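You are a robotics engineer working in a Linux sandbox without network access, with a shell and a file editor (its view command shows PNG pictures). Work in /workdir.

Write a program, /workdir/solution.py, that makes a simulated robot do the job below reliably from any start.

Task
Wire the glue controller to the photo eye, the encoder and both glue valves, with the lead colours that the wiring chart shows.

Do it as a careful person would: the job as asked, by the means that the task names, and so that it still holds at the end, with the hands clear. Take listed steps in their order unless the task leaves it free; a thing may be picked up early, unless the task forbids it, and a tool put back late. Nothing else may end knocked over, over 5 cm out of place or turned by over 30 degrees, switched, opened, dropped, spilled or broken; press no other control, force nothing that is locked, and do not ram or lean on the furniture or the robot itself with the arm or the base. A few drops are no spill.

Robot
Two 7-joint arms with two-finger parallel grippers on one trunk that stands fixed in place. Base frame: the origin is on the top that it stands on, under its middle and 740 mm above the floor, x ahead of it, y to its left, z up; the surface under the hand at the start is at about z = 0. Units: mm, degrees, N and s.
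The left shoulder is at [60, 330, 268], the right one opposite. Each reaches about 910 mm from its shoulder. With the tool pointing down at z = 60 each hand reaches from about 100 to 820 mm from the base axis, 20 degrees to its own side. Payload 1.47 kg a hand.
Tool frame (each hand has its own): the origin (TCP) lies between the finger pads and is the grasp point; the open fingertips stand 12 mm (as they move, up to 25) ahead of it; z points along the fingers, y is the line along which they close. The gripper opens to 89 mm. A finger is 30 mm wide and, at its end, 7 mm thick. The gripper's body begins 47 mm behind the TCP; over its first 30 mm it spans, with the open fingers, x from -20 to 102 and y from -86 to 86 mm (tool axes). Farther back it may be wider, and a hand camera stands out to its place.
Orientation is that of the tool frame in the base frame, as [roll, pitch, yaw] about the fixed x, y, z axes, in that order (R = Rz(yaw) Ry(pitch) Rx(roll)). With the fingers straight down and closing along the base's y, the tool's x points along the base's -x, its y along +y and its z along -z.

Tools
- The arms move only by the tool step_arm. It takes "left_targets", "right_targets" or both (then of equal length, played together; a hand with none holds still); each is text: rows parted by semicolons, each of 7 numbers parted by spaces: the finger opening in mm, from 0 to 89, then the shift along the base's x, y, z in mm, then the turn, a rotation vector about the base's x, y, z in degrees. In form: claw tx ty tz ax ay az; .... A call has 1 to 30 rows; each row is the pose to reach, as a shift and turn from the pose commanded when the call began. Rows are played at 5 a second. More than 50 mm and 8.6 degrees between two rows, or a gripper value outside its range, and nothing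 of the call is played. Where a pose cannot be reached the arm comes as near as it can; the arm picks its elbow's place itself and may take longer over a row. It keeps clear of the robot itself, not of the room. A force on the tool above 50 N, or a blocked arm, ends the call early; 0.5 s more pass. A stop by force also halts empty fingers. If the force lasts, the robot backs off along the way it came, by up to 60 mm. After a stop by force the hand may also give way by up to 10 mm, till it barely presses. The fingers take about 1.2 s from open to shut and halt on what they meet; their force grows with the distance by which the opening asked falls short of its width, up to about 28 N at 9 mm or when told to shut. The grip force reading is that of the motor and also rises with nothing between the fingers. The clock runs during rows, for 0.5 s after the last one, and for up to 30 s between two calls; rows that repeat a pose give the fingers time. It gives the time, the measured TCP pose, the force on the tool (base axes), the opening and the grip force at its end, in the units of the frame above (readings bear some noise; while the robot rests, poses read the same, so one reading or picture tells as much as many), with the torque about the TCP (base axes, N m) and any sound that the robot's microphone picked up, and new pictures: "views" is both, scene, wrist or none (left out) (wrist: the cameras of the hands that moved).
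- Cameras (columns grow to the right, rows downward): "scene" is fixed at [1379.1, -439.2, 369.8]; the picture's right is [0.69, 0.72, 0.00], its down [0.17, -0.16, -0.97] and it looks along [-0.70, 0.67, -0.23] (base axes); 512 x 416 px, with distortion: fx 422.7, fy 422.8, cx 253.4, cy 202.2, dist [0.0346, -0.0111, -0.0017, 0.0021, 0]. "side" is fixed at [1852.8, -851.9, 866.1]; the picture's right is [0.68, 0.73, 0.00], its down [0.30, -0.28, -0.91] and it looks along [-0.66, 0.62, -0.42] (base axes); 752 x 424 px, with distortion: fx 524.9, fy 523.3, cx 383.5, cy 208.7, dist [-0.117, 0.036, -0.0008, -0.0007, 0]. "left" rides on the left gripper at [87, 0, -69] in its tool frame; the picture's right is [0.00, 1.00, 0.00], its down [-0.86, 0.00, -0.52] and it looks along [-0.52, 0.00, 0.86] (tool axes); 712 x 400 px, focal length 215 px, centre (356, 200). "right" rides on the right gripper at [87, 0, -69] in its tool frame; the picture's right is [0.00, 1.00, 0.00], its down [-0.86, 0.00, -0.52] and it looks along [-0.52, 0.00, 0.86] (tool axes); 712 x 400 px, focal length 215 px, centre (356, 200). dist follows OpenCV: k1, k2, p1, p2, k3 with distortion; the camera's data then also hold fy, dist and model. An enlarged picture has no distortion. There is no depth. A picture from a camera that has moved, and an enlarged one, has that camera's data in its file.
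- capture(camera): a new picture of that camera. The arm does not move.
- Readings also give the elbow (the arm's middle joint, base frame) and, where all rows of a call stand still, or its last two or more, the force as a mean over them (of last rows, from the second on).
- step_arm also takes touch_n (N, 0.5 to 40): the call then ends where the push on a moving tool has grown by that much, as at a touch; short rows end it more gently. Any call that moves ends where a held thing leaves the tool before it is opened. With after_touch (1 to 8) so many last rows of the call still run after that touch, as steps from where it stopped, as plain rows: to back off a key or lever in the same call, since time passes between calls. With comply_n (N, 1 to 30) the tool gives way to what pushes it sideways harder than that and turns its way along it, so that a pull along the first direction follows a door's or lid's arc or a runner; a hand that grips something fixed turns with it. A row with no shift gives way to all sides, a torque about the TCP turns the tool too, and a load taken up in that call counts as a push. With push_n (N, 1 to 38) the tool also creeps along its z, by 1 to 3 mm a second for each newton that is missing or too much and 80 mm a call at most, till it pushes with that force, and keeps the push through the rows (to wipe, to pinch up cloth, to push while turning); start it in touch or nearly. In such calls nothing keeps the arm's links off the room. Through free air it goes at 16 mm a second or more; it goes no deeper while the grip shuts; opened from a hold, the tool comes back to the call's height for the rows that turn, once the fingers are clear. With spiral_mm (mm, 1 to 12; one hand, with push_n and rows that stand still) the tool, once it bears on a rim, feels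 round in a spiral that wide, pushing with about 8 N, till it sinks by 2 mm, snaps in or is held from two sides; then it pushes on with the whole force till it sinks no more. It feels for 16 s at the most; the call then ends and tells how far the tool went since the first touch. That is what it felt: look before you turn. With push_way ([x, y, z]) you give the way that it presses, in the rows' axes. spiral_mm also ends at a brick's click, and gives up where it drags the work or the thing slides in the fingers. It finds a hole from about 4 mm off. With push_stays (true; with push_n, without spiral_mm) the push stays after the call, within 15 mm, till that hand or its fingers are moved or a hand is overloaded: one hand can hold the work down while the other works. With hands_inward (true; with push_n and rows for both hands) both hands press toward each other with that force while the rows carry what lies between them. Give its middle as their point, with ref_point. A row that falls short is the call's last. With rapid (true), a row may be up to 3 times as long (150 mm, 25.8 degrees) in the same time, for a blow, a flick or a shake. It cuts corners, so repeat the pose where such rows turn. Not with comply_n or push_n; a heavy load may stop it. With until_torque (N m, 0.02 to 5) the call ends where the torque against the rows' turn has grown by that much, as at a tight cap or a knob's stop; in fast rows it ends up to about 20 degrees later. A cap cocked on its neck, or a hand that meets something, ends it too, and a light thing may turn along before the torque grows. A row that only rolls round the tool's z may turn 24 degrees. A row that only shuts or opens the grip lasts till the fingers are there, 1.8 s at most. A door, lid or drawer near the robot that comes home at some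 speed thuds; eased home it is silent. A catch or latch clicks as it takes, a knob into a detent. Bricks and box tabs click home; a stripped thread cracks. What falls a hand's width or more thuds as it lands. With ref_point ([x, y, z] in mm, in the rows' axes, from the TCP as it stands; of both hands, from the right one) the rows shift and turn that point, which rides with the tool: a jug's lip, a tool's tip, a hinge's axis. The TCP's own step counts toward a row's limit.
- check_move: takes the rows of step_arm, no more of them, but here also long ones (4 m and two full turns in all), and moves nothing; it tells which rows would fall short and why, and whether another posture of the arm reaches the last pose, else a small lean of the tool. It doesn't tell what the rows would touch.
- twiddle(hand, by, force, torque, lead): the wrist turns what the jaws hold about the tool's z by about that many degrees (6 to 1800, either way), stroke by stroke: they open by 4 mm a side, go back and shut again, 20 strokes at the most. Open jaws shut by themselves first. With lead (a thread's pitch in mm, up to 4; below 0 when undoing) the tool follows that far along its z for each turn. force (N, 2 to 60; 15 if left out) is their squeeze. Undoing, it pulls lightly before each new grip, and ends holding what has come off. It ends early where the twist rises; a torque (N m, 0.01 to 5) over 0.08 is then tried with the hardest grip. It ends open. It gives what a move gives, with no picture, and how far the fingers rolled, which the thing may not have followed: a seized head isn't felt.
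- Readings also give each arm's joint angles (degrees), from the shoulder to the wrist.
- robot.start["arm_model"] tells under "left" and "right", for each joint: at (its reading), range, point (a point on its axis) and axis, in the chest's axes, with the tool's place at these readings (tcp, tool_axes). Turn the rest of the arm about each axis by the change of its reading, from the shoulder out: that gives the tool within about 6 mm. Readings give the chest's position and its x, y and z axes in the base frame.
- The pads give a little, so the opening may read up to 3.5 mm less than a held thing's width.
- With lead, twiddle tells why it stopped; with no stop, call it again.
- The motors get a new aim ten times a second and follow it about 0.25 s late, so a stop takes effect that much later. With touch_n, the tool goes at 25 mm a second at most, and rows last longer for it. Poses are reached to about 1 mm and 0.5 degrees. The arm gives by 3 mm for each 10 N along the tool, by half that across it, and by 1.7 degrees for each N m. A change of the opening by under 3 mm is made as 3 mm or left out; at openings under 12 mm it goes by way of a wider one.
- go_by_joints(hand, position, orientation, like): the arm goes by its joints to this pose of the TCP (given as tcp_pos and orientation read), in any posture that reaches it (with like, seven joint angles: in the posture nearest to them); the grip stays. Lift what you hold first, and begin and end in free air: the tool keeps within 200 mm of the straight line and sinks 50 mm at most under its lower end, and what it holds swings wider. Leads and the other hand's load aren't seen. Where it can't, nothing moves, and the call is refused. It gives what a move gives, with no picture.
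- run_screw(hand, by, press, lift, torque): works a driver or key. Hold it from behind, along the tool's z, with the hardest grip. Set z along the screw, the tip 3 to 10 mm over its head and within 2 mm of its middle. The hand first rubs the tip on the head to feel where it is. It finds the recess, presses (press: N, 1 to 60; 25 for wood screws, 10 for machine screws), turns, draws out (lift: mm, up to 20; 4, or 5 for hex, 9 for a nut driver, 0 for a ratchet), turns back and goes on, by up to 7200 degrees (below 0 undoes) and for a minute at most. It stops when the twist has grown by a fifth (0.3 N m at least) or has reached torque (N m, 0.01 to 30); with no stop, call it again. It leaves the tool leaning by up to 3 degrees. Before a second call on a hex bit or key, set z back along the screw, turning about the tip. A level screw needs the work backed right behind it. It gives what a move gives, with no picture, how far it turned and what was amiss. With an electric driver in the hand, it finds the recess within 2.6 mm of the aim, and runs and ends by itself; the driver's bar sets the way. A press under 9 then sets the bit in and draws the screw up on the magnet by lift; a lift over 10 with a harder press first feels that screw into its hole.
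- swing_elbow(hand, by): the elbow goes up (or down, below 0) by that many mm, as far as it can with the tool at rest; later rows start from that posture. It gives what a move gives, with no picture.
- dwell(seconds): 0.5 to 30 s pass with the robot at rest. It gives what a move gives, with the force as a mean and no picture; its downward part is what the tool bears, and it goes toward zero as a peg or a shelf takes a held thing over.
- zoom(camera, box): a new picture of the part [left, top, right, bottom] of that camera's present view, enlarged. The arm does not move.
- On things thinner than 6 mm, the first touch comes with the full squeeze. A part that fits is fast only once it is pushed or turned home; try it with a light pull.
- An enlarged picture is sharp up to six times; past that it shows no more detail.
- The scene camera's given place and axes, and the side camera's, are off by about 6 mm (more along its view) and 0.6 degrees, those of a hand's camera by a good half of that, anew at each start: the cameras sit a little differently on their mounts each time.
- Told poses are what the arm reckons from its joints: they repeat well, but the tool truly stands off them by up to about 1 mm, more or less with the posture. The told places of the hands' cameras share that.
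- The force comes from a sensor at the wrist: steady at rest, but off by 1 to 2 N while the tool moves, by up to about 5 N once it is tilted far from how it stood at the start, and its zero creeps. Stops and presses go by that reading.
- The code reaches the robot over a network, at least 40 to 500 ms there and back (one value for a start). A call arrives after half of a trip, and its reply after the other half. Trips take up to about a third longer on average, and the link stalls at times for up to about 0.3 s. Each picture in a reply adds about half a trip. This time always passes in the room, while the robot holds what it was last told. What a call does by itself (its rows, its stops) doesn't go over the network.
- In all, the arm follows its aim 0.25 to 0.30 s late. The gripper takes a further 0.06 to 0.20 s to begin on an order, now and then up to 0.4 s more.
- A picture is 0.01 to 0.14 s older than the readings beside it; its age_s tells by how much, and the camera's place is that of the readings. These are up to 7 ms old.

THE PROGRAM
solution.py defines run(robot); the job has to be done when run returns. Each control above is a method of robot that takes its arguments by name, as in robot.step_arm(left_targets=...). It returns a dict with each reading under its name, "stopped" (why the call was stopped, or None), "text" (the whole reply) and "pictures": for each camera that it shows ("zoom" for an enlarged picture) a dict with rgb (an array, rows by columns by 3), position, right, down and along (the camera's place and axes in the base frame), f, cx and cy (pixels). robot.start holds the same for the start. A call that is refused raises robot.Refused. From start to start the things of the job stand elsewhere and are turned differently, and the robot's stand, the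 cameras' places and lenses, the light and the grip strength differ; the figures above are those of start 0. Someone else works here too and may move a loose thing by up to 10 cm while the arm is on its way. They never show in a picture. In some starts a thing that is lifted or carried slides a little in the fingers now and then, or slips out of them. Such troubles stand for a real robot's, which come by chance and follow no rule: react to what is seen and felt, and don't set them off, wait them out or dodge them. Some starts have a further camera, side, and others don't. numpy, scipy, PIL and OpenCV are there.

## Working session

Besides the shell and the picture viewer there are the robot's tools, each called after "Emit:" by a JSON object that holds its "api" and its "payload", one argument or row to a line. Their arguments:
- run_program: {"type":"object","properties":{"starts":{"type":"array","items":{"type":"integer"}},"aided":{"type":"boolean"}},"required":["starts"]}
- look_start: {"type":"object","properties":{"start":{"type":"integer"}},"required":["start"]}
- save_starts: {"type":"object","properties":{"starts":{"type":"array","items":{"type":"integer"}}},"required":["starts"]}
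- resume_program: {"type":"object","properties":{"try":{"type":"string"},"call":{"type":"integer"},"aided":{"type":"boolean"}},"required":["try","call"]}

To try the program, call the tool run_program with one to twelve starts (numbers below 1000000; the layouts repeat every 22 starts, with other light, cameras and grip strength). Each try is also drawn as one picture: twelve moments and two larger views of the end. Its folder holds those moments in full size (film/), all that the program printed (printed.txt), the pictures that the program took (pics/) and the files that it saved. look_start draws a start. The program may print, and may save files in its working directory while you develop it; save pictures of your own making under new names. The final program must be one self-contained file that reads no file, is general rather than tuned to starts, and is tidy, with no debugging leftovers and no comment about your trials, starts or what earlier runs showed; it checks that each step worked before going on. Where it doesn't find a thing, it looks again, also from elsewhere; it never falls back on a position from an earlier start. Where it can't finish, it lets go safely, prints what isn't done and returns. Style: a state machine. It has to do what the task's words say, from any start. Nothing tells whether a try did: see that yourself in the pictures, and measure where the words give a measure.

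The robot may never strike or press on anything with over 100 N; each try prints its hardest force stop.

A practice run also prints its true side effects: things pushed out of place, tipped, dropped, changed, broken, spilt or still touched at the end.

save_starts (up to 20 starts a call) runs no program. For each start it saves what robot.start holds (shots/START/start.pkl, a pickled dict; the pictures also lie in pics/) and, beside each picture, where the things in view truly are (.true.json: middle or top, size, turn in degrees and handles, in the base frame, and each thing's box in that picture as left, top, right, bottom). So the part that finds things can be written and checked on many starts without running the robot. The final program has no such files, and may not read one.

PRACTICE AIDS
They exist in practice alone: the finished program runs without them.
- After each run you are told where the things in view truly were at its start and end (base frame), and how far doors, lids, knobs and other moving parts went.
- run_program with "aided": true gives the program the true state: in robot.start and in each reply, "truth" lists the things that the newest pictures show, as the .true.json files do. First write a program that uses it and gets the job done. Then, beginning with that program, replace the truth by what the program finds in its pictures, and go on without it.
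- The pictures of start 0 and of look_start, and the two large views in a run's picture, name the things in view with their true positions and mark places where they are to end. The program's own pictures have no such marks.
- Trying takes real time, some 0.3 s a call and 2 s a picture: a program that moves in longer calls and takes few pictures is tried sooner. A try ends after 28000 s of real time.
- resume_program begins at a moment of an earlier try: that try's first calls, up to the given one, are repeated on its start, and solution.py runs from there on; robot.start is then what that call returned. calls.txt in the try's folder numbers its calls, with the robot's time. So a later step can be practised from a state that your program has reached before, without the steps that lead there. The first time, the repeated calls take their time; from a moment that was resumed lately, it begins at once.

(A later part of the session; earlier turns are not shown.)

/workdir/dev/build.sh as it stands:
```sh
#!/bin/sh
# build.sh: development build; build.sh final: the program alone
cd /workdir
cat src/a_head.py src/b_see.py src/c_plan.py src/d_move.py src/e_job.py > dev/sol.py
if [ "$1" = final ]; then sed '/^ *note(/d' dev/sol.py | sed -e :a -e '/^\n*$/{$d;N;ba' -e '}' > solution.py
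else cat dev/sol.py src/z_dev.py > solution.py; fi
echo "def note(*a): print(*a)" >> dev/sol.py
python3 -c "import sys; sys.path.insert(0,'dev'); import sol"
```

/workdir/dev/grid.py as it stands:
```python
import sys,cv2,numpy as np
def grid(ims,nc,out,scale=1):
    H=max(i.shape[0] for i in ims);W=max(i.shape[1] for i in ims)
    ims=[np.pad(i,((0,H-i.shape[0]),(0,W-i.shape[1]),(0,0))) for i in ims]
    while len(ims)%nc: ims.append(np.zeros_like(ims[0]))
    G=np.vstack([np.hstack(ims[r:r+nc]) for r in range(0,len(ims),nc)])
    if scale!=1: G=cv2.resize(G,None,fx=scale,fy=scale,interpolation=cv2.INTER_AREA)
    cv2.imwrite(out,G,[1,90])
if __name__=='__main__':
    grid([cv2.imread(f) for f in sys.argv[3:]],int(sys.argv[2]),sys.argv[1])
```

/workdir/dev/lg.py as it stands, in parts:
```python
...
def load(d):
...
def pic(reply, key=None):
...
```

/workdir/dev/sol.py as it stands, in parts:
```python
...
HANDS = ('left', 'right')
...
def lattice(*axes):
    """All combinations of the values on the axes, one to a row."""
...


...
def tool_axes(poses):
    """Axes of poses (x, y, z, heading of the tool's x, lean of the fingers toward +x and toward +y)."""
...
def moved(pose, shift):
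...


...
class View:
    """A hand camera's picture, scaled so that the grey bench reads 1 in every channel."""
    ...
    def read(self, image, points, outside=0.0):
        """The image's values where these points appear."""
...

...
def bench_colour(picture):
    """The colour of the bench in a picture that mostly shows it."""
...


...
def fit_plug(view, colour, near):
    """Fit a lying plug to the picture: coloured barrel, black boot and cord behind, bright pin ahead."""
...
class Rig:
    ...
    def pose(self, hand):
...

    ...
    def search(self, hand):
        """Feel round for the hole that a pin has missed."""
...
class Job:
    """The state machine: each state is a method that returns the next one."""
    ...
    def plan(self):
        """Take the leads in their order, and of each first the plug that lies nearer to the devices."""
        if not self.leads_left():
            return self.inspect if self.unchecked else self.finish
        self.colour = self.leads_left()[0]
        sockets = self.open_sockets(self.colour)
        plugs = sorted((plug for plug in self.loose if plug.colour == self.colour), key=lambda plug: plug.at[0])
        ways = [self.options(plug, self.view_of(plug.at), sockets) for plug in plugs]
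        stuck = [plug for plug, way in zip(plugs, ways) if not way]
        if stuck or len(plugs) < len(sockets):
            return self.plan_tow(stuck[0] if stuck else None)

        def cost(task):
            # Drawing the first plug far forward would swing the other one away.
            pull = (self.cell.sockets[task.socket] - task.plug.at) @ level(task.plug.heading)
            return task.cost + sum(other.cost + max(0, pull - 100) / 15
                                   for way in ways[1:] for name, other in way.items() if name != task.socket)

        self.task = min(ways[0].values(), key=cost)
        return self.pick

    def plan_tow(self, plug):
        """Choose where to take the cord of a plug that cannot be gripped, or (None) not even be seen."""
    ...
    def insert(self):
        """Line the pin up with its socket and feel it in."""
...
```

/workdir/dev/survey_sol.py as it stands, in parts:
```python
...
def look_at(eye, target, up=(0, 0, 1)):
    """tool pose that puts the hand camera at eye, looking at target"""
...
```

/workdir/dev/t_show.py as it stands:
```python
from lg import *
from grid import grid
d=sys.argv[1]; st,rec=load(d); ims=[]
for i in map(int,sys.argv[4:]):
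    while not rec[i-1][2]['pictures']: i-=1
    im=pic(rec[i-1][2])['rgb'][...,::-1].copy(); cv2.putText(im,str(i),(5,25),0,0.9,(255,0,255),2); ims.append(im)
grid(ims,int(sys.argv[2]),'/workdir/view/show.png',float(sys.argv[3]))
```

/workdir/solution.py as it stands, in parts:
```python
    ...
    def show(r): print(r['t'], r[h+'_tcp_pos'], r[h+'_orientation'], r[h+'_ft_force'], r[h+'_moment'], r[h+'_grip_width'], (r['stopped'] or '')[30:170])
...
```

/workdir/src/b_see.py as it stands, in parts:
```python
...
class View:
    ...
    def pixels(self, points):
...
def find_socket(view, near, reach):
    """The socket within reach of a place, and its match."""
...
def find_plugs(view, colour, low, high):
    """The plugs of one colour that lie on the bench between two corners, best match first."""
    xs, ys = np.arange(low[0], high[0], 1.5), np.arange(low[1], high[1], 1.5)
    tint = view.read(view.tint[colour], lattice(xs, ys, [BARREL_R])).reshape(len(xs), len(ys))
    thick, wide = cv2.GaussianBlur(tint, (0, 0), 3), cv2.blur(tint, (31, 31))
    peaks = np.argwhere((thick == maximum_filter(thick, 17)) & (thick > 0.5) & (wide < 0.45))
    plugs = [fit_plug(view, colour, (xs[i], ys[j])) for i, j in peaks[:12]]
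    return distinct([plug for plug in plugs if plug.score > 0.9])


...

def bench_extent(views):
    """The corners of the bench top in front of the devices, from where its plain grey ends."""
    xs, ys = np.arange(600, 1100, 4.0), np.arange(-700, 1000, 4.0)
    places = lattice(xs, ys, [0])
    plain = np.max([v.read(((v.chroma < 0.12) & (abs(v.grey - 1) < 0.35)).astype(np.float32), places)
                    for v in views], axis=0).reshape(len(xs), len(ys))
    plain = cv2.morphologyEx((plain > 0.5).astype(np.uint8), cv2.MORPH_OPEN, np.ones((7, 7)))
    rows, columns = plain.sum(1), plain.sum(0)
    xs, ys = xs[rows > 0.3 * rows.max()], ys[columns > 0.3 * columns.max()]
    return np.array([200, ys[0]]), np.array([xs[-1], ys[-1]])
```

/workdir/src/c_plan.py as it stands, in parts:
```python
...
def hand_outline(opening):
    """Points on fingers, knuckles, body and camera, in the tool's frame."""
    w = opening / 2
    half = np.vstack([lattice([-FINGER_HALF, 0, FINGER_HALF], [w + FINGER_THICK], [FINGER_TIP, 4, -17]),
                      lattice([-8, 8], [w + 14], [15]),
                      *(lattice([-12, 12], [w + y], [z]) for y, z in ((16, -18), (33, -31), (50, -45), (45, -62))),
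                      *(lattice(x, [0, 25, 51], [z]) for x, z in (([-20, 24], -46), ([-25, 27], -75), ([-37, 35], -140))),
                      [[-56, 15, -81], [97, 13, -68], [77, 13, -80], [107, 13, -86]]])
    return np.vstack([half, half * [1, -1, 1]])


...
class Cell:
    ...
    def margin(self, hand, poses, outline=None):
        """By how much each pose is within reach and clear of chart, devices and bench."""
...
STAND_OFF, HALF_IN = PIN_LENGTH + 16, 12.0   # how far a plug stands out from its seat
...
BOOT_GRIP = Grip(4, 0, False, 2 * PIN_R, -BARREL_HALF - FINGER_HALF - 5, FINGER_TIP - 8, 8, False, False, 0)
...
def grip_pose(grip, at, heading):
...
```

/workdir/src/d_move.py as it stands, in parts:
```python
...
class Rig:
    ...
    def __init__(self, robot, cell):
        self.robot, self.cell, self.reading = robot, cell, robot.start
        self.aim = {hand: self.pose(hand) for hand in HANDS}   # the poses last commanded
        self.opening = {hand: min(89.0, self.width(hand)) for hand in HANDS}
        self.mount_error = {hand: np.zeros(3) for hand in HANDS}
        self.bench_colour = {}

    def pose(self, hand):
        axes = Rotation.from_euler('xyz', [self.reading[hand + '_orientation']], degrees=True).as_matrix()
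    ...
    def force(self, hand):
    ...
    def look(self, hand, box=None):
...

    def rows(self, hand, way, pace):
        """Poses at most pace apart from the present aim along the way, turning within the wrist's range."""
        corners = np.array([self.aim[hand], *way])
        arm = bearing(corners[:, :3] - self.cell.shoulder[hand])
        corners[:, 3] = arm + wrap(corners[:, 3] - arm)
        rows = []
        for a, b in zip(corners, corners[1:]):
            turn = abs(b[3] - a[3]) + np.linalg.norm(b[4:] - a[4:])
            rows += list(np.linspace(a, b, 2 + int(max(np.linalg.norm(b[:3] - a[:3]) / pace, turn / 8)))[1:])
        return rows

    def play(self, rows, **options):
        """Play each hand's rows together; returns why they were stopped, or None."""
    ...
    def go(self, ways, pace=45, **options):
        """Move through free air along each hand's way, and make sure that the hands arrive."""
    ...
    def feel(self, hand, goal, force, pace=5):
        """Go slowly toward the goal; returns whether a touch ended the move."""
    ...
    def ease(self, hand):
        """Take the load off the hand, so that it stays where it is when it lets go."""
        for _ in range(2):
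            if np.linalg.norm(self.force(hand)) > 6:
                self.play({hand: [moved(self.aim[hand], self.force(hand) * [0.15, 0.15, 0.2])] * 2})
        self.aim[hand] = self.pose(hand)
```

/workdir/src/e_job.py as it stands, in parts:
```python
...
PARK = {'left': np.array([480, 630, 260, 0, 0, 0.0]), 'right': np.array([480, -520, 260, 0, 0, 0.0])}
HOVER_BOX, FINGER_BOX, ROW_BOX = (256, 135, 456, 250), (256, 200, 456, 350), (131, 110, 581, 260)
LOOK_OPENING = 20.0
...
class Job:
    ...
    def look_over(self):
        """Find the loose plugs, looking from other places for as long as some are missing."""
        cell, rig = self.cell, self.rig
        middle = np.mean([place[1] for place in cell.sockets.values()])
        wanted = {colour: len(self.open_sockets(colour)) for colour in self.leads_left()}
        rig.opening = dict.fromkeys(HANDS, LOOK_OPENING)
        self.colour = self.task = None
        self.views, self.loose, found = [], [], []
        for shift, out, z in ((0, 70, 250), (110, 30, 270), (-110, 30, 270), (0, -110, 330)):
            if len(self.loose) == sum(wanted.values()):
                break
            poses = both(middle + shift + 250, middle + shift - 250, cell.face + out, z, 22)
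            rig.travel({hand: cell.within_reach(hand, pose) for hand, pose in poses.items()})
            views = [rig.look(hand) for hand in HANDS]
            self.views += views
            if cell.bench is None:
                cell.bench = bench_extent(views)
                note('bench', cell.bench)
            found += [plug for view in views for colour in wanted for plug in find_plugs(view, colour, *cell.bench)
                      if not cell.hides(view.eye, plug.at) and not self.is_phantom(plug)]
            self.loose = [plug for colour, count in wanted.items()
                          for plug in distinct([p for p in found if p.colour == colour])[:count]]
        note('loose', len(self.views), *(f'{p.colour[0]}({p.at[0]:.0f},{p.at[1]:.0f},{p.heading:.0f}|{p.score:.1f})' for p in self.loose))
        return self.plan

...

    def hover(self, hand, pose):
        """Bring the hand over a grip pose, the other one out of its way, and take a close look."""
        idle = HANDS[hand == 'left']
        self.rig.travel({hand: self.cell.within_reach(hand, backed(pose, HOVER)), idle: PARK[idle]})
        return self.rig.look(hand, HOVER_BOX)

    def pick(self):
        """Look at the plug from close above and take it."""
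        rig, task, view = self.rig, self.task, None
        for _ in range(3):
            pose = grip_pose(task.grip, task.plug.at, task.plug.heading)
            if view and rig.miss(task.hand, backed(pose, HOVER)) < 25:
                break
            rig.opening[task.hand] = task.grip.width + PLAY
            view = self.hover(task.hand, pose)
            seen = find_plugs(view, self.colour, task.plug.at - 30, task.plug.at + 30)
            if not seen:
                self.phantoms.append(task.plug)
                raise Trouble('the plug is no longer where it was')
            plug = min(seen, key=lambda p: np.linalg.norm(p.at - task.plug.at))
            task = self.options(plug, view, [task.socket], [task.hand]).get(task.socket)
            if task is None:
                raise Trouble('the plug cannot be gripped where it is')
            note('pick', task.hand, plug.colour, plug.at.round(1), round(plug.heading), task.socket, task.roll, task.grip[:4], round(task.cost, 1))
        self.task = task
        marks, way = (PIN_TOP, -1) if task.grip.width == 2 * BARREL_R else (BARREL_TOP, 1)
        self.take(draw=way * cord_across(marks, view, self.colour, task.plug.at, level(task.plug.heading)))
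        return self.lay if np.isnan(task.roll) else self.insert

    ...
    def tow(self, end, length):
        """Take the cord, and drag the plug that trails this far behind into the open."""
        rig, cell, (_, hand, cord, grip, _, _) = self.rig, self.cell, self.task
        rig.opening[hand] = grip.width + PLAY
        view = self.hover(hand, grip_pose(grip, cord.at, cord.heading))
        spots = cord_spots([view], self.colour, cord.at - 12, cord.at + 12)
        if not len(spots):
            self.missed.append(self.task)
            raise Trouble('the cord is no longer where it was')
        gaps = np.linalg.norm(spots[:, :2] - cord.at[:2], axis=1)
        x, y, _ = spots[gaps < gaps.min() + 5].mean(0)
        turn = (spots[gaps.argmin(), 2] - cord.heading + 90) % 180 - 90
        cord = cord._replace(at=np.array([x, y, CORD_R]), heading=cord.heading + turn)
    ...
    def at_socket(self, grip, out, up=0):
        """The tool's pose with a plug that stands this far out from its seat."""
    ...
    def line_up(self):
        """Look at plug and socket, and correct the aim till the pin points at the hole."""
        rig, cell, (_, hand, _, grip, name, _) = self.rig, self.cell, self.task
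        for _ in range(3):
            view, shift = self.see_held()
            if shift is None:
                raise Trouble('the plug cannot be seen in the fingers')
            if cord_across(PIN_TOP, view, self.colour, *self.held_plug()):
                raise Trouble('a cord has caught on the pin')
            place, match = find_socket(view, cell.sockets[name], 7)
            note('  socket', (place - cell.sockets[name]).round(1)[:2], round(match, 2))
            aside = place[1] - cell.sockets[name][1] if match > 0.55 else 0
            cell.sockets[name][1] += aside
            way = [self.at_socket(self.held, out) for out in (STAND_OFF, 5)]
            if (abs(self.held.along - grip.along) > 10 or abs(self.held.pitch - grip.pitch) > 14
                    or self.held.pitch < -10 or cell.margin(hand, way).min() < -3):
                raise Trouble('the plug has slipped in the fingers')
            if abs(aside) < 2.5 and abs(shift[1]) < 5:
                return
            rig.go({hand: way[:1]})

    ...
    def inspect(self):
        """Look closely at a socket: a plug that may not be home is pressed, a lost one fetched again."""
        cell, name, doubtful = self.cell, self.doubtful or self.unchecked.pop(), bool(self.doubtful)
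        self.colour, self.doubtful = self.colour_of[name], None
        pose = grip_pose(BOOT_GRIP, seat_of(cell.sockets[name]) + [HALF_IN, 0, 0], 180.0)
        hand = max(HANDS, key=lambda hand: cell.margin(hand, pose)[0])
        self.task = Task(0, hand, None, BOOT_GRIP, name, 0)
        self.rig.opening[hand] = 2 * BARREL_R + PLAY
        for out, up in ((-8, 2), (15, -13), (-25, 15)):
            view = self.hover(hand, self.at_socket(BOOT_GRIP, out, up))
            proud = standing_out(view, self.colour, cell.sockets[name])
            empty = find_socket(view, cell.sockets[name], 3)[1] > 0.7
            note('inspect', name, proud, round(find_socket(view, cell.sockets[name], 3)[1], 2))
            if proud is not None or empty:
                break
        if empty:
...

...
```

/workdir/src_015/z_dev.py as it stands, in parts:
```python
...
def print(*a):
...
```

```bash
cd /workdir; cut -c1-170 runs/018_start24/notes.txt | sed -n 8,75p
```

```text
[14] {'GLUE 1': [566.8, 69.7], 'TRIGGER': [566.8, 123.7], 'GLUE 2': [566.8, 177.7], 'SPEED': [566.8, 231.7], 'VALVE A': [568.5, 364.9], 'PHOTO EYE': [565.6, -196.0], 'VAL
[17] bench (array([ 200., -448.]), array([880., 748.]))
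[17] loose 2 y(657,91,50|1.8) y(612,125,51|1.7) g(685,289,-103|1.8) g(635,313,-118|1.7) r(817,296,-92|1.8) r(768,308,-101|1.8) b(798,89,100|1.8) b(743,79,100|1.7)
[19] pick left yellow [611.1 123.9   7. ] 52 PHOTO EYE 12.0 (-8, 16, False, 14.0) 5.2
[21] pick left yellow [611.7 123.5   7. ] 52 PHOTO EYE 12.0 (-8, 16, False, 14.0) 5.2
[27]   down False 0.2 [-1.  -0.4  3.1]
[28]   closed [-0.3 -0.7  2.4] 13.9 [1.  0.1 0.3] 
[31]   in hand [-0.6  2.5]
[31]   socket [1.4 0.5] 0.89
[31] PRINT Setback: the plug has slipped in the fingers
[38] loose 2 y(658,52,68|1.8) y(613,125,63|1.8) g(635,313,-117|1.8) g(685,289,-103|1.7) r(816,296,-92|1.8) r(768,308,-101|1.8) b(797,89,100|1.8) b(743,79,100|1.7)
[40] pick left yellow [613.4 124.7   7. ] 63 TRIGGER nan (4, 4, False, 6.4) 5.2
[44]   down False 0.4 [-1.1  0.   1.3]
[45]   closed [-0.7  0.   2.2] 6.4 [ 0.5 -0.4  0.1] 
[50]   laid [ 683.  180.   27. -120.    2.    3.]
[53] loose 2 y(666,152,60|1.7) y(658,52,69|1.6) g(635,313,-118|1.7) g(685,289,-103|1.7) r(817,296,-93|1.8) r(768,308,-102|1.7) b(797,89,100|1.7) b(743,79,100|1.7)
[55] pick right yellow [658.2  51.4   7. ] 69 PHOTO EYE 0.0 (10, 12, False, 14.0) 3.9
[59]   down False 0.0 [-0.5 -0.7  2.6]
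[60]   closed [ 0.7 -0.4  1.3] 13.9 [-0.7 -0.4  0.3] 
[63]   in hand [0.1 1.8]
[63]   socket [-1.3 -0.5] 0.77
[65]   felt 21.4 [ 0.7 -0.2  1.4]
[66]   pushed True -4.3 [15.7  0.   9. ] 9.9 [-2.3  0.4  4.9 -0.3  5.4  0. ]
[74] loose 2 y(573,-140,123|1.3) g(636,313,-118|1.7) g(685,288,-103|1.7) r(768,308,-101|1.8) r(817,296,-91|1.7) b(798,89,100|1.8) b(743,80,101|1.7)
[76] tow right [ 711. -211.    2.] -45 140 [ 806. -241.   37.  160.   12.   -5.]
[80]   down False -0.1 [-0.2 -0.3  1.9]
[81]   closed [-1.2 -0.9  3. ] 2.9 [ 0.6 -0.3  0.9] 
[89] loose 2 y(627,-187,113|1.4) g(635,313,-117|1.8) g(685,289,-104|1.7) r(816,296,-93|1.8) r(768,308,-102|1.7) b(797,89,100|1.7) b(742,79,100|1.7)
[91] PRINT Setback: the plug is no longer where it was
[97] loose 4 y(628,-188,115|1.7) g(683,292,-105|1.8) g(635,312,-119|1.8) r(816,296,-92|1.8) r(768,308,-100|1.8) b(798,88,101|1.8) b(743,78,100|1.7)
[99] PRINT Setback: the plug is no longer where it was
[106] loose 4 y(649,-218,-46|0.9) g(683,292,-105|1.8) g(636,313,-119|1.8) r(817,296,-92|1.8) r(768,308,-101|1.7) b(798,89,100|1.8) b(743,78,100|1.7)
[109] pick right yellow [ 643.7 -215.3    7. ] -48 TRIGGER -22.0 (7, 4, False, 14.0) 5.6
[113]   down False 0.6 [-1.   0.3  3.9]
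[114]   closed [-0.7  0.2  4.5] 6.4 [ 0.4 -0.2  0.9] 
[114] PRINT Setback: the fingers do not hold the lead as they should (6.4 mm)
[125] loose 6 y(613,-242,30|0.9) g(684,292,-105|1.8) g(635,312,-119|1.8) r(817,294,-92|1.8) r(768,307,-102|1.7) b(797,89,100|1.8) b(743,78,100|1.7)
[127] pick right yellow [ 638.7 -215.5    7. ] -52 TRIGGER nan (25, 4, False, 6.4) 8.3
[130] pick right yellow [ 646.2 -220.3    7. ] 12 TRIGGER nan (4, 0, True, 6.4) 10.2
[132] PRINT Setback: the plug is no longer where it was
[141] loose 6 y(613,-243,27|0.9) g(683,292,-105|1.8) g(635,312,-118|1.8) r(816,295,-92|1.8) r(768,308,-102|1.7) b(798,88,100|1.8) b(743,78,100|1.7)
[143] PRINT Setback: the plug is no longer where it was
[157] loose 8 y(210,242,110|1.2) g(635,312,-118|1.8) g(683,292,-105|1.7) r(817,295,-92|1.8) r(768,307,-102|1.7) b(798,87,100|1.8) b(743,79,100|1.8)
[160] PRINT Setback: a pose is out of reach
[173] loose 8 y(206,224,111|1.2) g(635,313,-119|1.8) g(683,293,-105|1.8) r(816,295,-92|1.8) r(768,308,-102|1.7) b(798,89,100|1.8) b(743,80,101|1.7)
[176] STOPPED stopped in row 3 (left hand): the force on the tool passed its limit at 70 N (the readings are from after the stop); the commanded pose is now the measured 
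[176] PRINT Setback: a move was stopped: stopped in row 3 (left hand): the force on the tool passed its limit at 70 N (the readings are from after the stop); the commande
[190] loose 8 y(274,192,102|1.2) g(635,313,-119|1.8) g(683,293,-105|1.8) r(817,295,-91|1.8) r(768,307,-102|1.7) b(797,88,100|1.8) b(743,78,101|1.7)
[190] PRINT Setback: there is no clear way
[193] loose 2 g(685,289,-103|1.7) g(635,314,-118|1.7) r(816,296,-92|1.8) r(768,308,-101|1.8) b(797,89,100|1.7) b(742,80,101|1.7)
[195] pick left green [634.5 311.5   7. ] -119 ENCODER 0.0 (4, 0, False, 14.0) 0.4
[199]   down False -0.3 [-0.5  0.1  1. ]
[200]   closed [-1.4  1.   2.7] 13.6 [1.6 0.8 0.8] 
[203]   in hand [-0.7 -0.2]
[203]   socket [0.3 0.5] 0.85
[205]   felt 20.9 [ 3.6  1.5 -1.9]
[206]   pushed True -3.7 [27.6  1.8 -0.8] 13.6 [-1.1  0.1  0.9 -0.2  3.3  0.2]
[214] loose 2 g(687,299,-107|1.7) r(816,296,-92|1.8) r(767,308,-102|1.7) b(797,89,100|1.8) b(742,79,100|1.7)
[216] pick left green [685.9 302.1   7. ] -107 SPEED 0.0 (4, 0, False, 14.0) 0.4
[220]   down False -0.5 [-1.2  0.3  2.4]
[221]   closed [ 1.1 -0.6  3.2] 13.9 [ 0.5 -0.8  1. ] 
[224]   in hand [-2.3 -0.8]
[224]   socket [ 1.4 -1.4] 0.87
[226]   felt 18.9 [ 2.9  1.7 -1.9]
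[227]   pushed True -2.7 [28.5  0.5  0.6] 13.6 [-1.2  0.5  0.4  0.1  3.4 -0.2]
[235] loose 2 r(818,295,-110|1.7) r(767,294,-113|1.7) b(742,80,100|1.7) b(797,90,100|1.7)
[237] pick left red [764.2 294.9   7. ] -117 VALVE A 0.0 (4, 4, False, 14.0) 0.8
[241]   down False -0.4 [-1.   0.   2.2]
```

```bash
cd /workdir; python3 dev/t_show.py 018_start24 3 0.75 53 55 63 74 89 91
```

```text
(no output)
```

View /workdir/view/show.png

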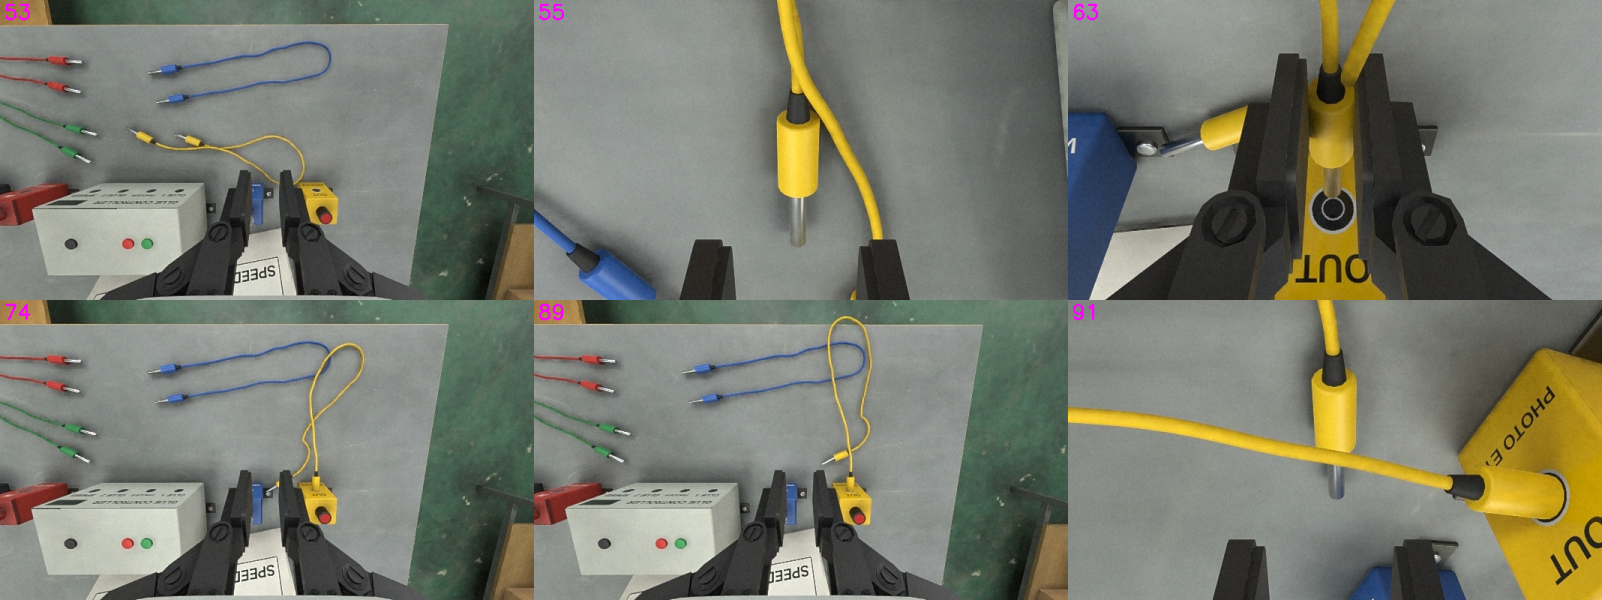

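```bash
cd /workdir; sh dev/build.sh; cat dev/lg.py; cat > dev/t_score.py <<'E'
import sys,glob,re,os; sys.path.insert(0,'dev')
from lg import *
import numpy as np, sol
out=[]
for d in sorted(glob.glob('runs/018_start*')):
    name=os.path.basename(d); st,rec=load(name); txt=open(d+'/notes.txt').read().split('\n')
    me={m.group(1):np.array(m.group(2).split(),float) for l in txt for m in [re.search(r'mount (\w+) \[(.*)\]',l)] if m}
    bc={}
    for n,kw,r in rec[:12]:
        if n=='capture': bc[kw['camera']]=sol.bench_colour(pic(r))
    for k,l in enumerate(txt):
        m=re.match(r'\[(\d+)\] pick (\w+) (\w+) \[(.*?)\]',l)
        if m:
            i=int(m.group(1)); h=m.group(2)
            v=sol.View(pic(rec[i-1][2]),me[h],bc[h]); at=np.array(m.group(4).split(),float)
            p=sol.fit_plug(v,m.group(3),at[:2]); 
            out.append((round(p.score,2),name,i,m.group(3), txt[k+2][-40:]))
for o in sorted(out)[:22]: print(o)
print(len(out), np.percentile([o[0] for o in out],[25,50,75]))
E
python3 dev/t_score.py; grep -ho '|[0-9.]*)' runs/018_start*/notes.txt | sort | uniq -c
```

```text
import pickle, cv2, numpy as np, sys
sys.path.insert(0,'/workdir/dev')
def load(d):
    st, rec = pickle.load(open(f'/workdir/runs/{d}/log.pkl','rb'))
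    return st, rec
def pic(reply, key=None):
    p = reply['pictures']; p = p[key] if key else next(iter(p.values()))
    rgb = p['rgb']
    if rgb.ndim < 3: rgb = cv2.imdecode(rgb, 1)
    return dict(p, rgb=rgb)
def pose(reply, hand):
    import sol
    from scipy.spatial.transform import Rotation
    ax = Rotation.from_euler('xyz',[reply[hand+'_orientation']],degrees=True).as_matrix()
    return np.array(reply[hand+'_tcp_pos']), ax[0]
def png(d, rec, i):
    """Picture of call i (1-based) without JPEG loss, if saved."""
    import glob
    p = pic(rec[i-1][2]); k = sum(len(r['pictures']) for _, _, r in rec[:i-1])
    fs = [f for f in sorted(glob.glob(f'/workdir/runs/{d}/pics/*.png')) if '/000_' not in f]
    for f in fs[max(0, k-3):k+4]:
        im = cv2.imread(f)[..., ::-1]
        if im.shape == p['rgb'].shape and abs(im.astype(int) - p['rgb']).mean() < 4: return dict(p, rgb=im.copy())
    return p
(0.94, '018_start36', 188, 'blue', 'd [-0.1 -0.1  0.4] 6.5 [ 0.9 -0.3 -0.9] ')
(1.03, '018_start24', 127, 'yellow', 'back: the plug is no longer where it was')
(1.07, '018_start27', 222, 'blue', 'e 4 b(809,39,81|1.9) b(593,-75,-178|1.8)')
(1.1, '018_start24', 109, 'yellow', 'd [-0.7  0.2  4.5] 6.4 [ 0.4 -0.2  0.9] ')
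(1.1, '018_start43', 55, 'yellow', '] 84 TRIGGER nan (17, 0, False, 6.4) 5.5')
(1.11, '018_start27', 220, 'blue', 'back: the plug is no longer where it was')
(1.11, '018_start27', 253, 'blue', 'e 4 b(809,39,81|1.9) b(593,-75,-179|1.7)')
(1.12, '018_start40', 199, 'blue', '[205]   down False -0.4 [-1.  -0.1  2.3]')
(1.14, '018_start43', 59, 'yellow', 'osed [1.1 0.  1.1] 6.5 [ 1.4 -0.6  0.2] ')
(1.15, '018_start24', 334, 'red', 'se 2 b(797,89,100|1.7) b(742,79,100|1.7)')
(1.15, '018_start27', 250, 'blue', 'back: the plug is no longer where it was')
(1.16, '018_start24', 325, 'red', '1.8) b(742,79,100|1.7) b(798,89,100|1.7)')
(1.17, '018_start24', 40, 'yellow', 'd [-0.7  0.   2.2] 6.4 [ 0.5 -0.4  0.1] ')
(1.18, '018_start41', 42, 'yellow', ' ] 91 TRIGGER nan (4, 0, False, 6.4) 4.8')
(1.19, '018_start32', 87, 'green', '[93]   down False -0.5 [-0.8 -0.6  3.3]')
(1.19, '018_start41', 46, 'yellow', 'osed [0.1 0.6 2.1] 6.3 [ 0.4  0.5 -0.3] ')
(1.22, '018_start24', 130, 'yellow', '1.7) b(798,88,100|1.8) b(743,78,100|1.7)')
(1.25, '018_start41', 172, 'red', 'osed [1.3 0.  1.6] 6.3 [-0.4  0.7 -0.1] ')
(1.27, '018_start25', 63, 'green', '[69]   down False 0.3 [-0.1  0.4  3. ]')
(1.5, '018_start43', 116, 'green', ' [-0.9  0.   2.6] 13.7 [ 0.  -0.   0.7] ')
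(1.58, '018_start36', 152, 'blue', ' [ 0.9 -0.6  0.9] 14.0 [-0.1  0.6 -0.6] ')
(1.58, '018_start43', 19, 'yellow', ' [ 0.4 -0.7 -2.2] 14.1 [ 0.4 -0.3 -0. ] ')
136 [1.78 1.82 1.85]
      4 |0.9)
      1 |1.0)
      1 |1.1)
     10 |1.2)
      1 |1.3)
      2 |1.4)
      6 |1.5)
     22 |1.6)
    269 |1.7)
    342 |1.8)
     19 |1.9)
```

```bash
cd /workdir; python3 - <<'E'
import sys; sys.path.insert(0,'dev')
from lg import *
from grid import grid
ims=[]
for d,i in (('018_start36',188),('018_start40',199),('018_start24',40),('018_start32',87),('018_start25',63),('018_start43',55)):
    st,rec=load(d); im=pic(rec[i-1][2])['rgb'][...,::-1].copy(); cv2.putText(im,f'{d[-2:]}:{i}',(5,25),0,0.9,(255,0,255),2); ims.append(im)
grid(ims,3,'/workdir/view/show.png',0.6)
E
```

```text
(no output)
```

View /workdir/view/show.png

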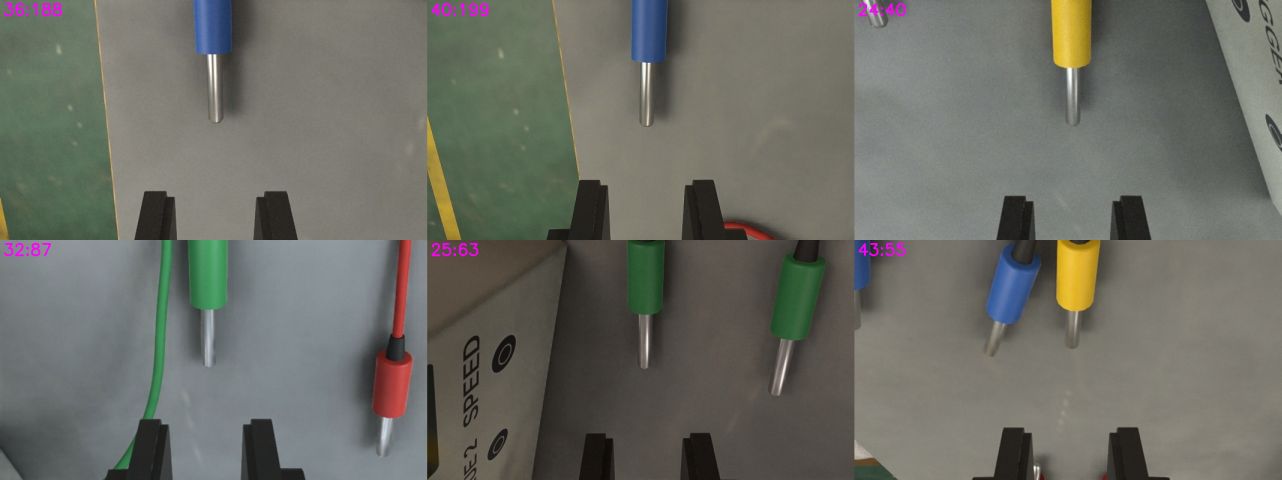

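```bash
cd /workdir; grep -n -B1 -A2 'down True' runs/018_start*/notes.txt | cut -c1-190 | head -60
```

```text
(no output)
```

```bash
cd /workdir; grep -n -B2 -A1 'came down' runs/018_start*/notes.txt | cut -c1-190 | head -40
```

```text
runs/018_start33/notes.txt-10-[17] loose 2 y(658,-55,52|1.7) y(613,-22,52|1.6) g(626,291,-75|1.8) g(680,306,-75|1.7) r(729,254,-83|1.8) r(784,259,-83|1.7) b(800,58,112|1.7) b(748,38,112|1.7)
runs/018_start33/notes.txt-11-[19] pick left yellow [611.3 -24.2   7. ] 53 TRIGGER 0.0 (4, 4, False, 14.0) 0.8
runs/018_start33/notes.txt:12:[22] PRINT Setback: the fingers came down on something
runs/018_start33/notes.txt-13-[26] loose 2 y(658,-55,52|1.8) y(613,-22,52|1.7) g(626,292,-75|1.8) g(680,306,-75|1.7) r(729,254,-83|1.7) r(784,259,-83|1.7) b(800,58,112|1.7) b(748,37,112|1.7)
runs/018_start33/notes.txt-14-[29] pick right yellow [612.6 -23.9   7. ] 54 PHOTO EYE 0.0 (4, 4, False, 14.0) 0.8
runs/018_start33/notes.txt:15:[32] PRINT Setback: the fingers came down on something
runs/018_start33/notes.txt-16-[36] loose 2 y(658,-55,51|1.7) y(613,-22,52|1.6) g(625,292,-76|1.7) g(680,305,-75|1.7) r(729,253,-83|1.7) r(784,259,-83|1.7) b(799,58,112|1.7) b(748,38,113|1.7)
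runs/018_start33/notes.txt-17-[38] pick right yellow [611.9 -24.2   7. ] 54 PHOTO EYE 0.0 (4, 4, False, 14.0) 2.3
runs/018_start33/notes.txt:18:[41] PRINT Setback: the fingers came down on something
runs/018_start33/notes.txt-19-[45] loose 2 y(658,-55,54|1.7) y(612,-22,52|1.5) g(625,292,-75|1.8) g(680,305,-75|1.8) r(729,254,-83|1.8) r(784,258,-83|1.8) b(800,58,112|1.7) b(748,38,111|1.7)
```

```bash
cd /workdir; cat > dev/t_touch.py <<'E'
import sys; sys.path.insert(0,'dev')
from lg import *
import sol
np.set_printoptions(suppress=True,precision=2)
st,rec=load('018_start33')
for i,h in ((22,'left'),(32,'right'),(41,'right')):
    a,b=rec[i-2][2],rec[i-1][2]
    p,ax=pose(b,h)
    print(i,p,b[h+'_orientation'],b[h+'_ft_force'],b[h+'_moment'],'before',a[h+'_ft_force'],a[h+'_moment'], b['stopped'][:90])
    F=np.array(b[h+'_ft_force'])-a[h+'_ft_force']; M=np.array(b[h+'_moment'])-a[h+'_moment']
    r=np.cross(F,M)/(F@F)*1000
    for t in np.arange(0,200,30):
        q=r+t*F/np.linalg.norm(F); print('   base',(p+q).round(),'tool',(q@ax).round())
E
python3 dev/t_touch.py; grep -n 'GLUE 1' runs/018_start33/notes.txt | tail -1 | cut -c1-300; python3 dev/t_show.py 018_start33 2 1.0 17 29
```

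```text
22 [606.3 -34.5  32.7] [176.0, 3.8, -127.1] [0.1, 0.4, 0.4] [-0.05, 0.01, -0.01] before [0.2, 0.4, 0.0] [-0.07, 0.02, 0.0] stopped in row 4 (left hand): the force on the tool changed by as much as was asked; the c
   base [630.   7.  39.] tool [-47.   6.  -2.]
   base [623.   7.  68.] tool [-45.  14. -31.]
   base [615.   7.  97.] tool [-42.  22. -60.]
   base [608.   7. 126.] tool [-40.  30. -89.]
   base [601.   7. 155.] tool [ -38.   38. -118.]
   base [593.   7. 184.] tool [ -35.   45. -147.]
   base [586.   7. 213.] tool [ -33.   53. -175.]
32 [606.8 -33.7  33. ] [175.7, 3.9, -126.2] [0.2, -0.1, 0.3] [0.0, 0.03, 0.0] before [0.0, -0.1, -0.1] [0.01, 0.0, 0.0] stopped in row 4 (right hand): the force on the tool changed by as much as was asked; the 
   base [547. -54.  63.] tool [ 49.  39. -31.]
   base [560. -54.  90.] tool [ 40.  30. -58.]
   base [574. -54. 117.] tool [ 30.  21. -85.]
   base [587. -54. 143.] tool [  20.   13. -112.]
   base [600. -54. 170.] tool [  10.    4. -138.]
   base [614. -54. 197.] tool [   1.   -5. -165.]
   base [627. -54. 224.] tool [  -9.  -14. -192.]
41 [606.9 -34.3  33.1] [176.0, 3.9, -126.0] [0.3, -0.1, 0.5] [0.01, -0.01, -0.01] before [0.1, -0.2, 0.1] [0.03, 0.01, 0.0] stopped in row 4 (right hand): the force on the tool changed by as much as was asked; the 
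   base [640. -63.  24.] tool [  4. -44.   6.]
   base [653. -56.  50.] tool [-11. -49. -19.]
   base [666. -50.  76.] tool [-25. -54. -45.]
   base [680. -43. 102.] tool [-40. -59. -71.]
   base [693. -37. 128.] tool [-55. -64. -96.]
   base [706. -30. 155.] tool [ -70.  -69. -122.]
   base [719. -24. 181.] tool [ -84.  -74. -148.]
118:[344] inspect GLUE 1 3.2000000000001094 0.24
```

View /workdir/view/show.png

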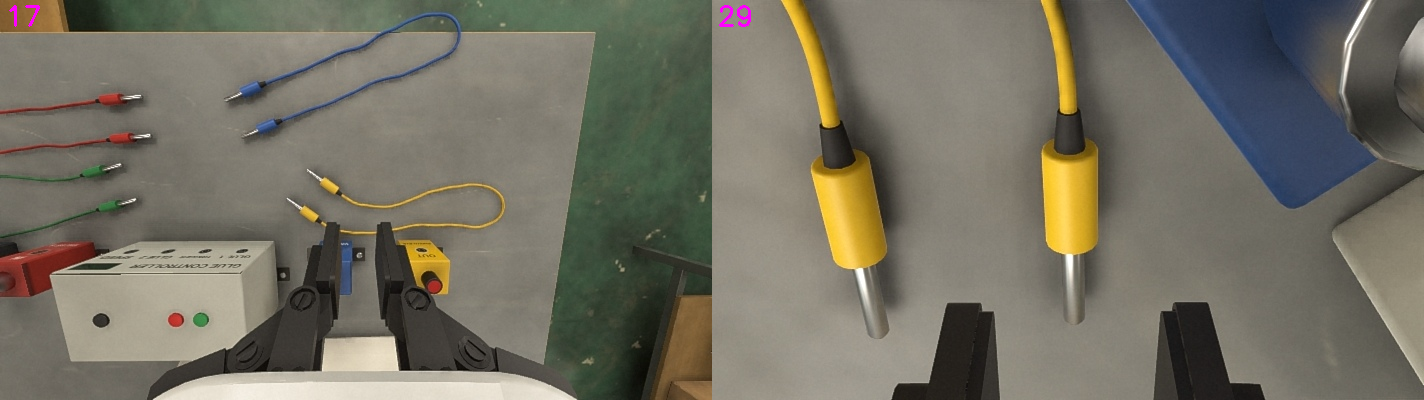

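```bash
cd /workdir; cp -r src src_018; python3 - <<'E'
import re
def sub(f,a,b,n=1):
    s=open(f).read(); assert s.count(a)>=1,(f,a); 
    if n==1: assert s.count(a)==1,(f,a,s.count(a))
    open(f,'w').write(s.replace(a,b))
# outline
sub('src/c_plan.py',"""                      [[-56, 15, -81], [97, 13, -68], [77, 13, -80], [107, 13, -86]]])""",
"""                      *(lattice([x], [0, 20], [z]) for x, z in ((-56, -81), (50, -79), (72, -77), (87, -69), (101, -62),
                                                                (112, -80)))])""")
# finder
sub('src/b_see.py',"(wide < 0.45))","(wide < 0.6))")
sub('src/b_see.py',"plug.score > 0.9])","plug.score > 1.05])")
sub('src/b_see.py',"return np.array([200, ys[0]]), np.array([xs[-1], ys[-1]])","return np.array([behind, ys[0]]), np.array([xs[-1], ys[-1]])")
sub('src/b_see.py','''def bench_extent(views):
    """The corners of the bench top in front of the devices, from where its plain grey ends."""''','''def bench_extent(views, behind):
    """The corners of the bench top from this x on, found from where its plain grey ends."""''')
sub('src/e_job.py',"bench_extent(views)","bench_extent(views, cell.face - 90)")
sub('src/e_job.py',"if len(self.loose) == sum(wanted.values()):","if sum(plug.score > 1.3 for plug in self.loose) == sum(wanted.values()):")
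# ease
sub('src/d_move.py','''        """Take the load off the hand, so that it stays where it is when it lets go."""
        for _ in range(2):
            if np.linalg.norm(self.force(hand)) > 6:
                self.play({hand: [moved(self.aim[hand], self.force(hand) * [0.15, 0.15, 0.2])] * 2})
        self.aim[hand] = self.pose(hand)
''','''        """A push leaves the arm aiming far past the hand; a stop at a touch sets its aim back and takes the load off."""
        for _ in range(2):
            if self.force(hand)[0] < 6 or self.feel(hand, moved(self.aim[hand], (-6, 0, 0)), 1, pace=1.5):
                break
        self.aim[hand] = self.pose(hand)
''')
# look round a point
sub('src/d_move.py','''        self.bench_colour = {}
''','''        self.bench_colour = {}
        self.first = {hand: (self.aim[hand], View(robot.start['pictures'][hand], np.zeros(3), 128)) for hand in HANDS}
''')
sub('src/d_move.py','''    def rows(self, hand, way, pace):''','''    def look_at(self, hand, point):
        """An enlarged view round a point, placed by where the hand's first picture would have shown it."""
        (then, view), now, half = self.first[hand], self.pose(hand), np.array([100, 57])
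        middle = view.pixels(then[:3] + tool_axes(then)[0] @ ((point - now[:3]) @ tool_axes(now)[0]))
        middle = np.clip(middle.round(), half, view.grey.shape[::-1] - half)
        return self.look(hand, (*(middle - half), *(middle + half)))

    def rows(self, hand, way, pace):''')
sub('src/e_job.py',"HOVER_BOX, FINGER_BOX, ROW_BOX = (256, 135, 456, 250), (256, 200, 456, 350), (131, 110, 581, 260)","FINGER_BOX, ROW_BOX = (256, 200, 456, 350), (131, 110, 581, 260)")
sub('src/e_job.py','''    def hover(self, hand, pose):
        """Bring the hand over a grip pose, the other one out of its way, and take a close look."""''','''    def hover(self, hand, pose, point):
        """Bring the hand over a grip pose, the other one out of its way, and take a close look at a point."""''')
sub('src/e_job.py',"return self.rig.look(hand, HOVER_BOX)","return self.rig.look_at(hand, point)")
sub('src/e_job.py',"view = self.hover(task.hand, pose)","view = self.hover(task.hand, pose, task.plug.at)")
sub('src/e_job.py',"self.hover(hand, grip_pose(grip, cord.at, cord.heading))","self.hover(hand, grip_pose(grip, cord.at, cord.heading), cord.at)")
sub('src/e_job.py',"self.hover(hand, self.at_socket(BOOT_GRIP, out, up))","self.hover(hand, self.at_socket(BOOT_GRIP, out, up), cell.sockets[name] + [25, 0, 0])")
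sub('src/e_job.py',"empty = find_socket(view, cell.sockets[name], 3)[1] > 0.7","empty = proud is None and find_socket(view, cell.sockets[name], 3)[1] > 0.75")
# line_up
sub('src/e_job.py','''            if (abs(self.held.along - grip.along) > 10 or abs(self.held.pitch - grip.pitch) > 14
                    or self.held.pitch < -10 or cell.margin(hand, way).min() < -3):''','''            if (abs(self.held.along - grip.along) > 10 or abs(self.held.pitch - grip.pitch) > 14
                    or cell.margin(hand, way).min() < -3
                    or cell.margin(hand, self.at_socket(self.held, HALF_IN + 4), hand_outline(grip.width))[0] < -3):''')
E
sh dev/build.sh; cat dev/t_cover.py; sed -n 1,40p dev/t_lay.py
```

```text
from lg import *
import sol,re,glob,os
from t_s2 import calib
for d in sorted(glob.glob('/workdir/runs/015_start*')):
    d=os.path.basename(d); st,rec=load(d); C=calib(rec); out=[]
    for l in open(f'/workdir/runs/{d}/notes.txt'):
        m=re.match(r'\[(\d+)\] pick (\w+) (\w+) \[ *([-\d.]+) +([-\d.]+) .*\] (-?\d+) ',l)
        if m:
            v=sol.View(pic(rec[int(m[1])-1][2]),*C[m[2]]); a=(v,m[3],np.array([float(m[4]),float(m[5]),7]),sol.level(float(m[6])))
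            b,p=sol.cord_across(sol.BARREL_TOP,*a),sol.cord_across(sol.PIN_TOP,*a)
            if b or p: out.append(m[1]+'B'*b+'P'*p)
    print(d,out)
"""t_lay.py RUN call colour socket: top view at a survey, with the plan and lay places."""
from lg import *
import sol,re
from t_s2 import calib
def restore(d,i):
    st,rec=load(d); C=calib(rec)
    class R: start=st; Refused=ValueError
    j=sol.Job(R); c=j.cell; T=open(f'/workdir/runs/{d}/notes.txt').read()
    c.sockets={k:np.array(v+[45.]) for k,v in eval(re.search(r"\{'GLUE 1.*\}",T)[0]).items()}
    m=re.search(r'chart \[ *([-\d.]+) +([-\d.]+) +([-\d.]+)\] ([-\d.]+)',T); f=sol.level(np.array(float(m[4])-90))
    c.chart=sol.Chart(np.array([float(m[k]) for k in (1,2,3)]),np.cross(sol.UP,f),f*.5-sol.UP*.866,None)
    for names,col in zip(sol.ROWS,('red','yellow','blue','green')): j.colour_of.update(dict.fromkeys(names,col))
    j.views=[sol.View(png(d,rec,k+1),*C[rec[k][1]['camera']]) for k in (i-2,i-1)]
    c.bench=sol.bench_extent(j.views)
    line=re.search(r'\[%d\] loose.*'%i,T)[0]
    j.loose=[sol.Plug({'r':'red','y':'yellow','g':'green','b':'blue'}[a],np.array([float(x),float(y),7]),float(h),1.7) for a,x,y,h in re.findall(r'(\w)\(([-\d]+),([-\d]+),([-\d]+)\|',line)]
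    c.filled={n for k,n in re.findall(r'\[(\d+)\]   done ([A-Z]+(?: [A-Z12]+)?) [\d.]+\n',T) if int(k)<i}
    return j
def top(j,s=1.2):
    xs,ys=np.arange(540,900,1/s),np.arange(-400,700,1/s); g=sol.lattice(xs,ys,[3])
    im=np.stack([sol.nearest_reading(j.views,[v.rgb[...,k] for v in j.views],g,0) for k in (2,1,0)],-1).reshape(len(xs),len(ys),3)
    return np.clip(im*140,0,255).astype(np.uint8).copy(), lambda p:(int((p[1]+400)*s),int((p[0]-540)*s))
if __name__=='__main__':
    ims=[]
    for i in sys.argv[2:]:
        j=restore(sys.argv[1],int(i)); j.plan(); t=j.task; print(t.cost,t.hand,t.plug.at,t.grip[:4],t.socket,t.roll)
        im,px=top(j); j.held=t.grip; P=[]
        j.put_down=P.append
        for k in range(4):
            j.missed.append(t); j.lay(); a=j.laid[-1]
            cv2.arrowedLine(im,px(a),px(a-40*sol.level(P[-1][3]+180*t.grip.flip)),(255,0,255),2); cv2.putText(im,str(k),px(a),0,0.6,(0,0,0),2)
        ims.append(im)
    cv2.imwrite('/workdir/view/show.png',np.vstack(ims))
```

```bash
cd /workdir; python3 - <<'E'
def sub(f,a,b):
    s=open(f).read(); assert s.count(a)==1,(f,a,s.count(a))
    open(f,'w').write(s.replace(a,b))
sub('src/e_job.py',"plugs = sorted((plug for plug in self.loose if plug.colour == self.colour), key=lambda plug: plug.at[0])","plugs = [plug for plug in self.loose if plug.colour == self.colour]")
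sub('src/e_job.py','''            return self.plan_tow(stuck[0] if stuck else None)
''','''            return self.plan_tow(stuck[0] if stuck else None)
        ways.sort(key=lambda way: min(task.plug.at[0] + 4 * task.cost for task in way.values()))
''')
E
sh dev/build.sh; cat > dev/t_box.py <<'E'
from lg import *
import sol
st,rec=load('018_start36')
class R:
    start=dict(st,pictures={k:dict(p,rgb=cv2.imdecode(p['rgb'],1)) for k,p in st['pictures'].items()}); Refused=ValueError
j=sol.Job(R); rig=j.rig
rig.look=lambda h,b: print(h,b)
for i,at in ((188,None),):
    import re
    l=[l for l in open('/workdir/runs/018_start36/notes.txt') if l.startswith('[188] pick')][0]; print(l)
    m=re.match(r'\[(\d+)\] pick (\w+) (\w+) \[(.*?)\]',l)
    rig.reading=rec[i-2][2]; rig.look_at(m[2],np.array(m[4].split(),float))
E
python3 dev/t_box.py
```

```text
[188] pick left blue [821.7  51.4   7. ] 93 VALVE B nan (0, -20, False, 6.4) 7.0

left (np.float64(255.0), np.float64(92.0), np.float64(455.0), np.float64(206.0))
```

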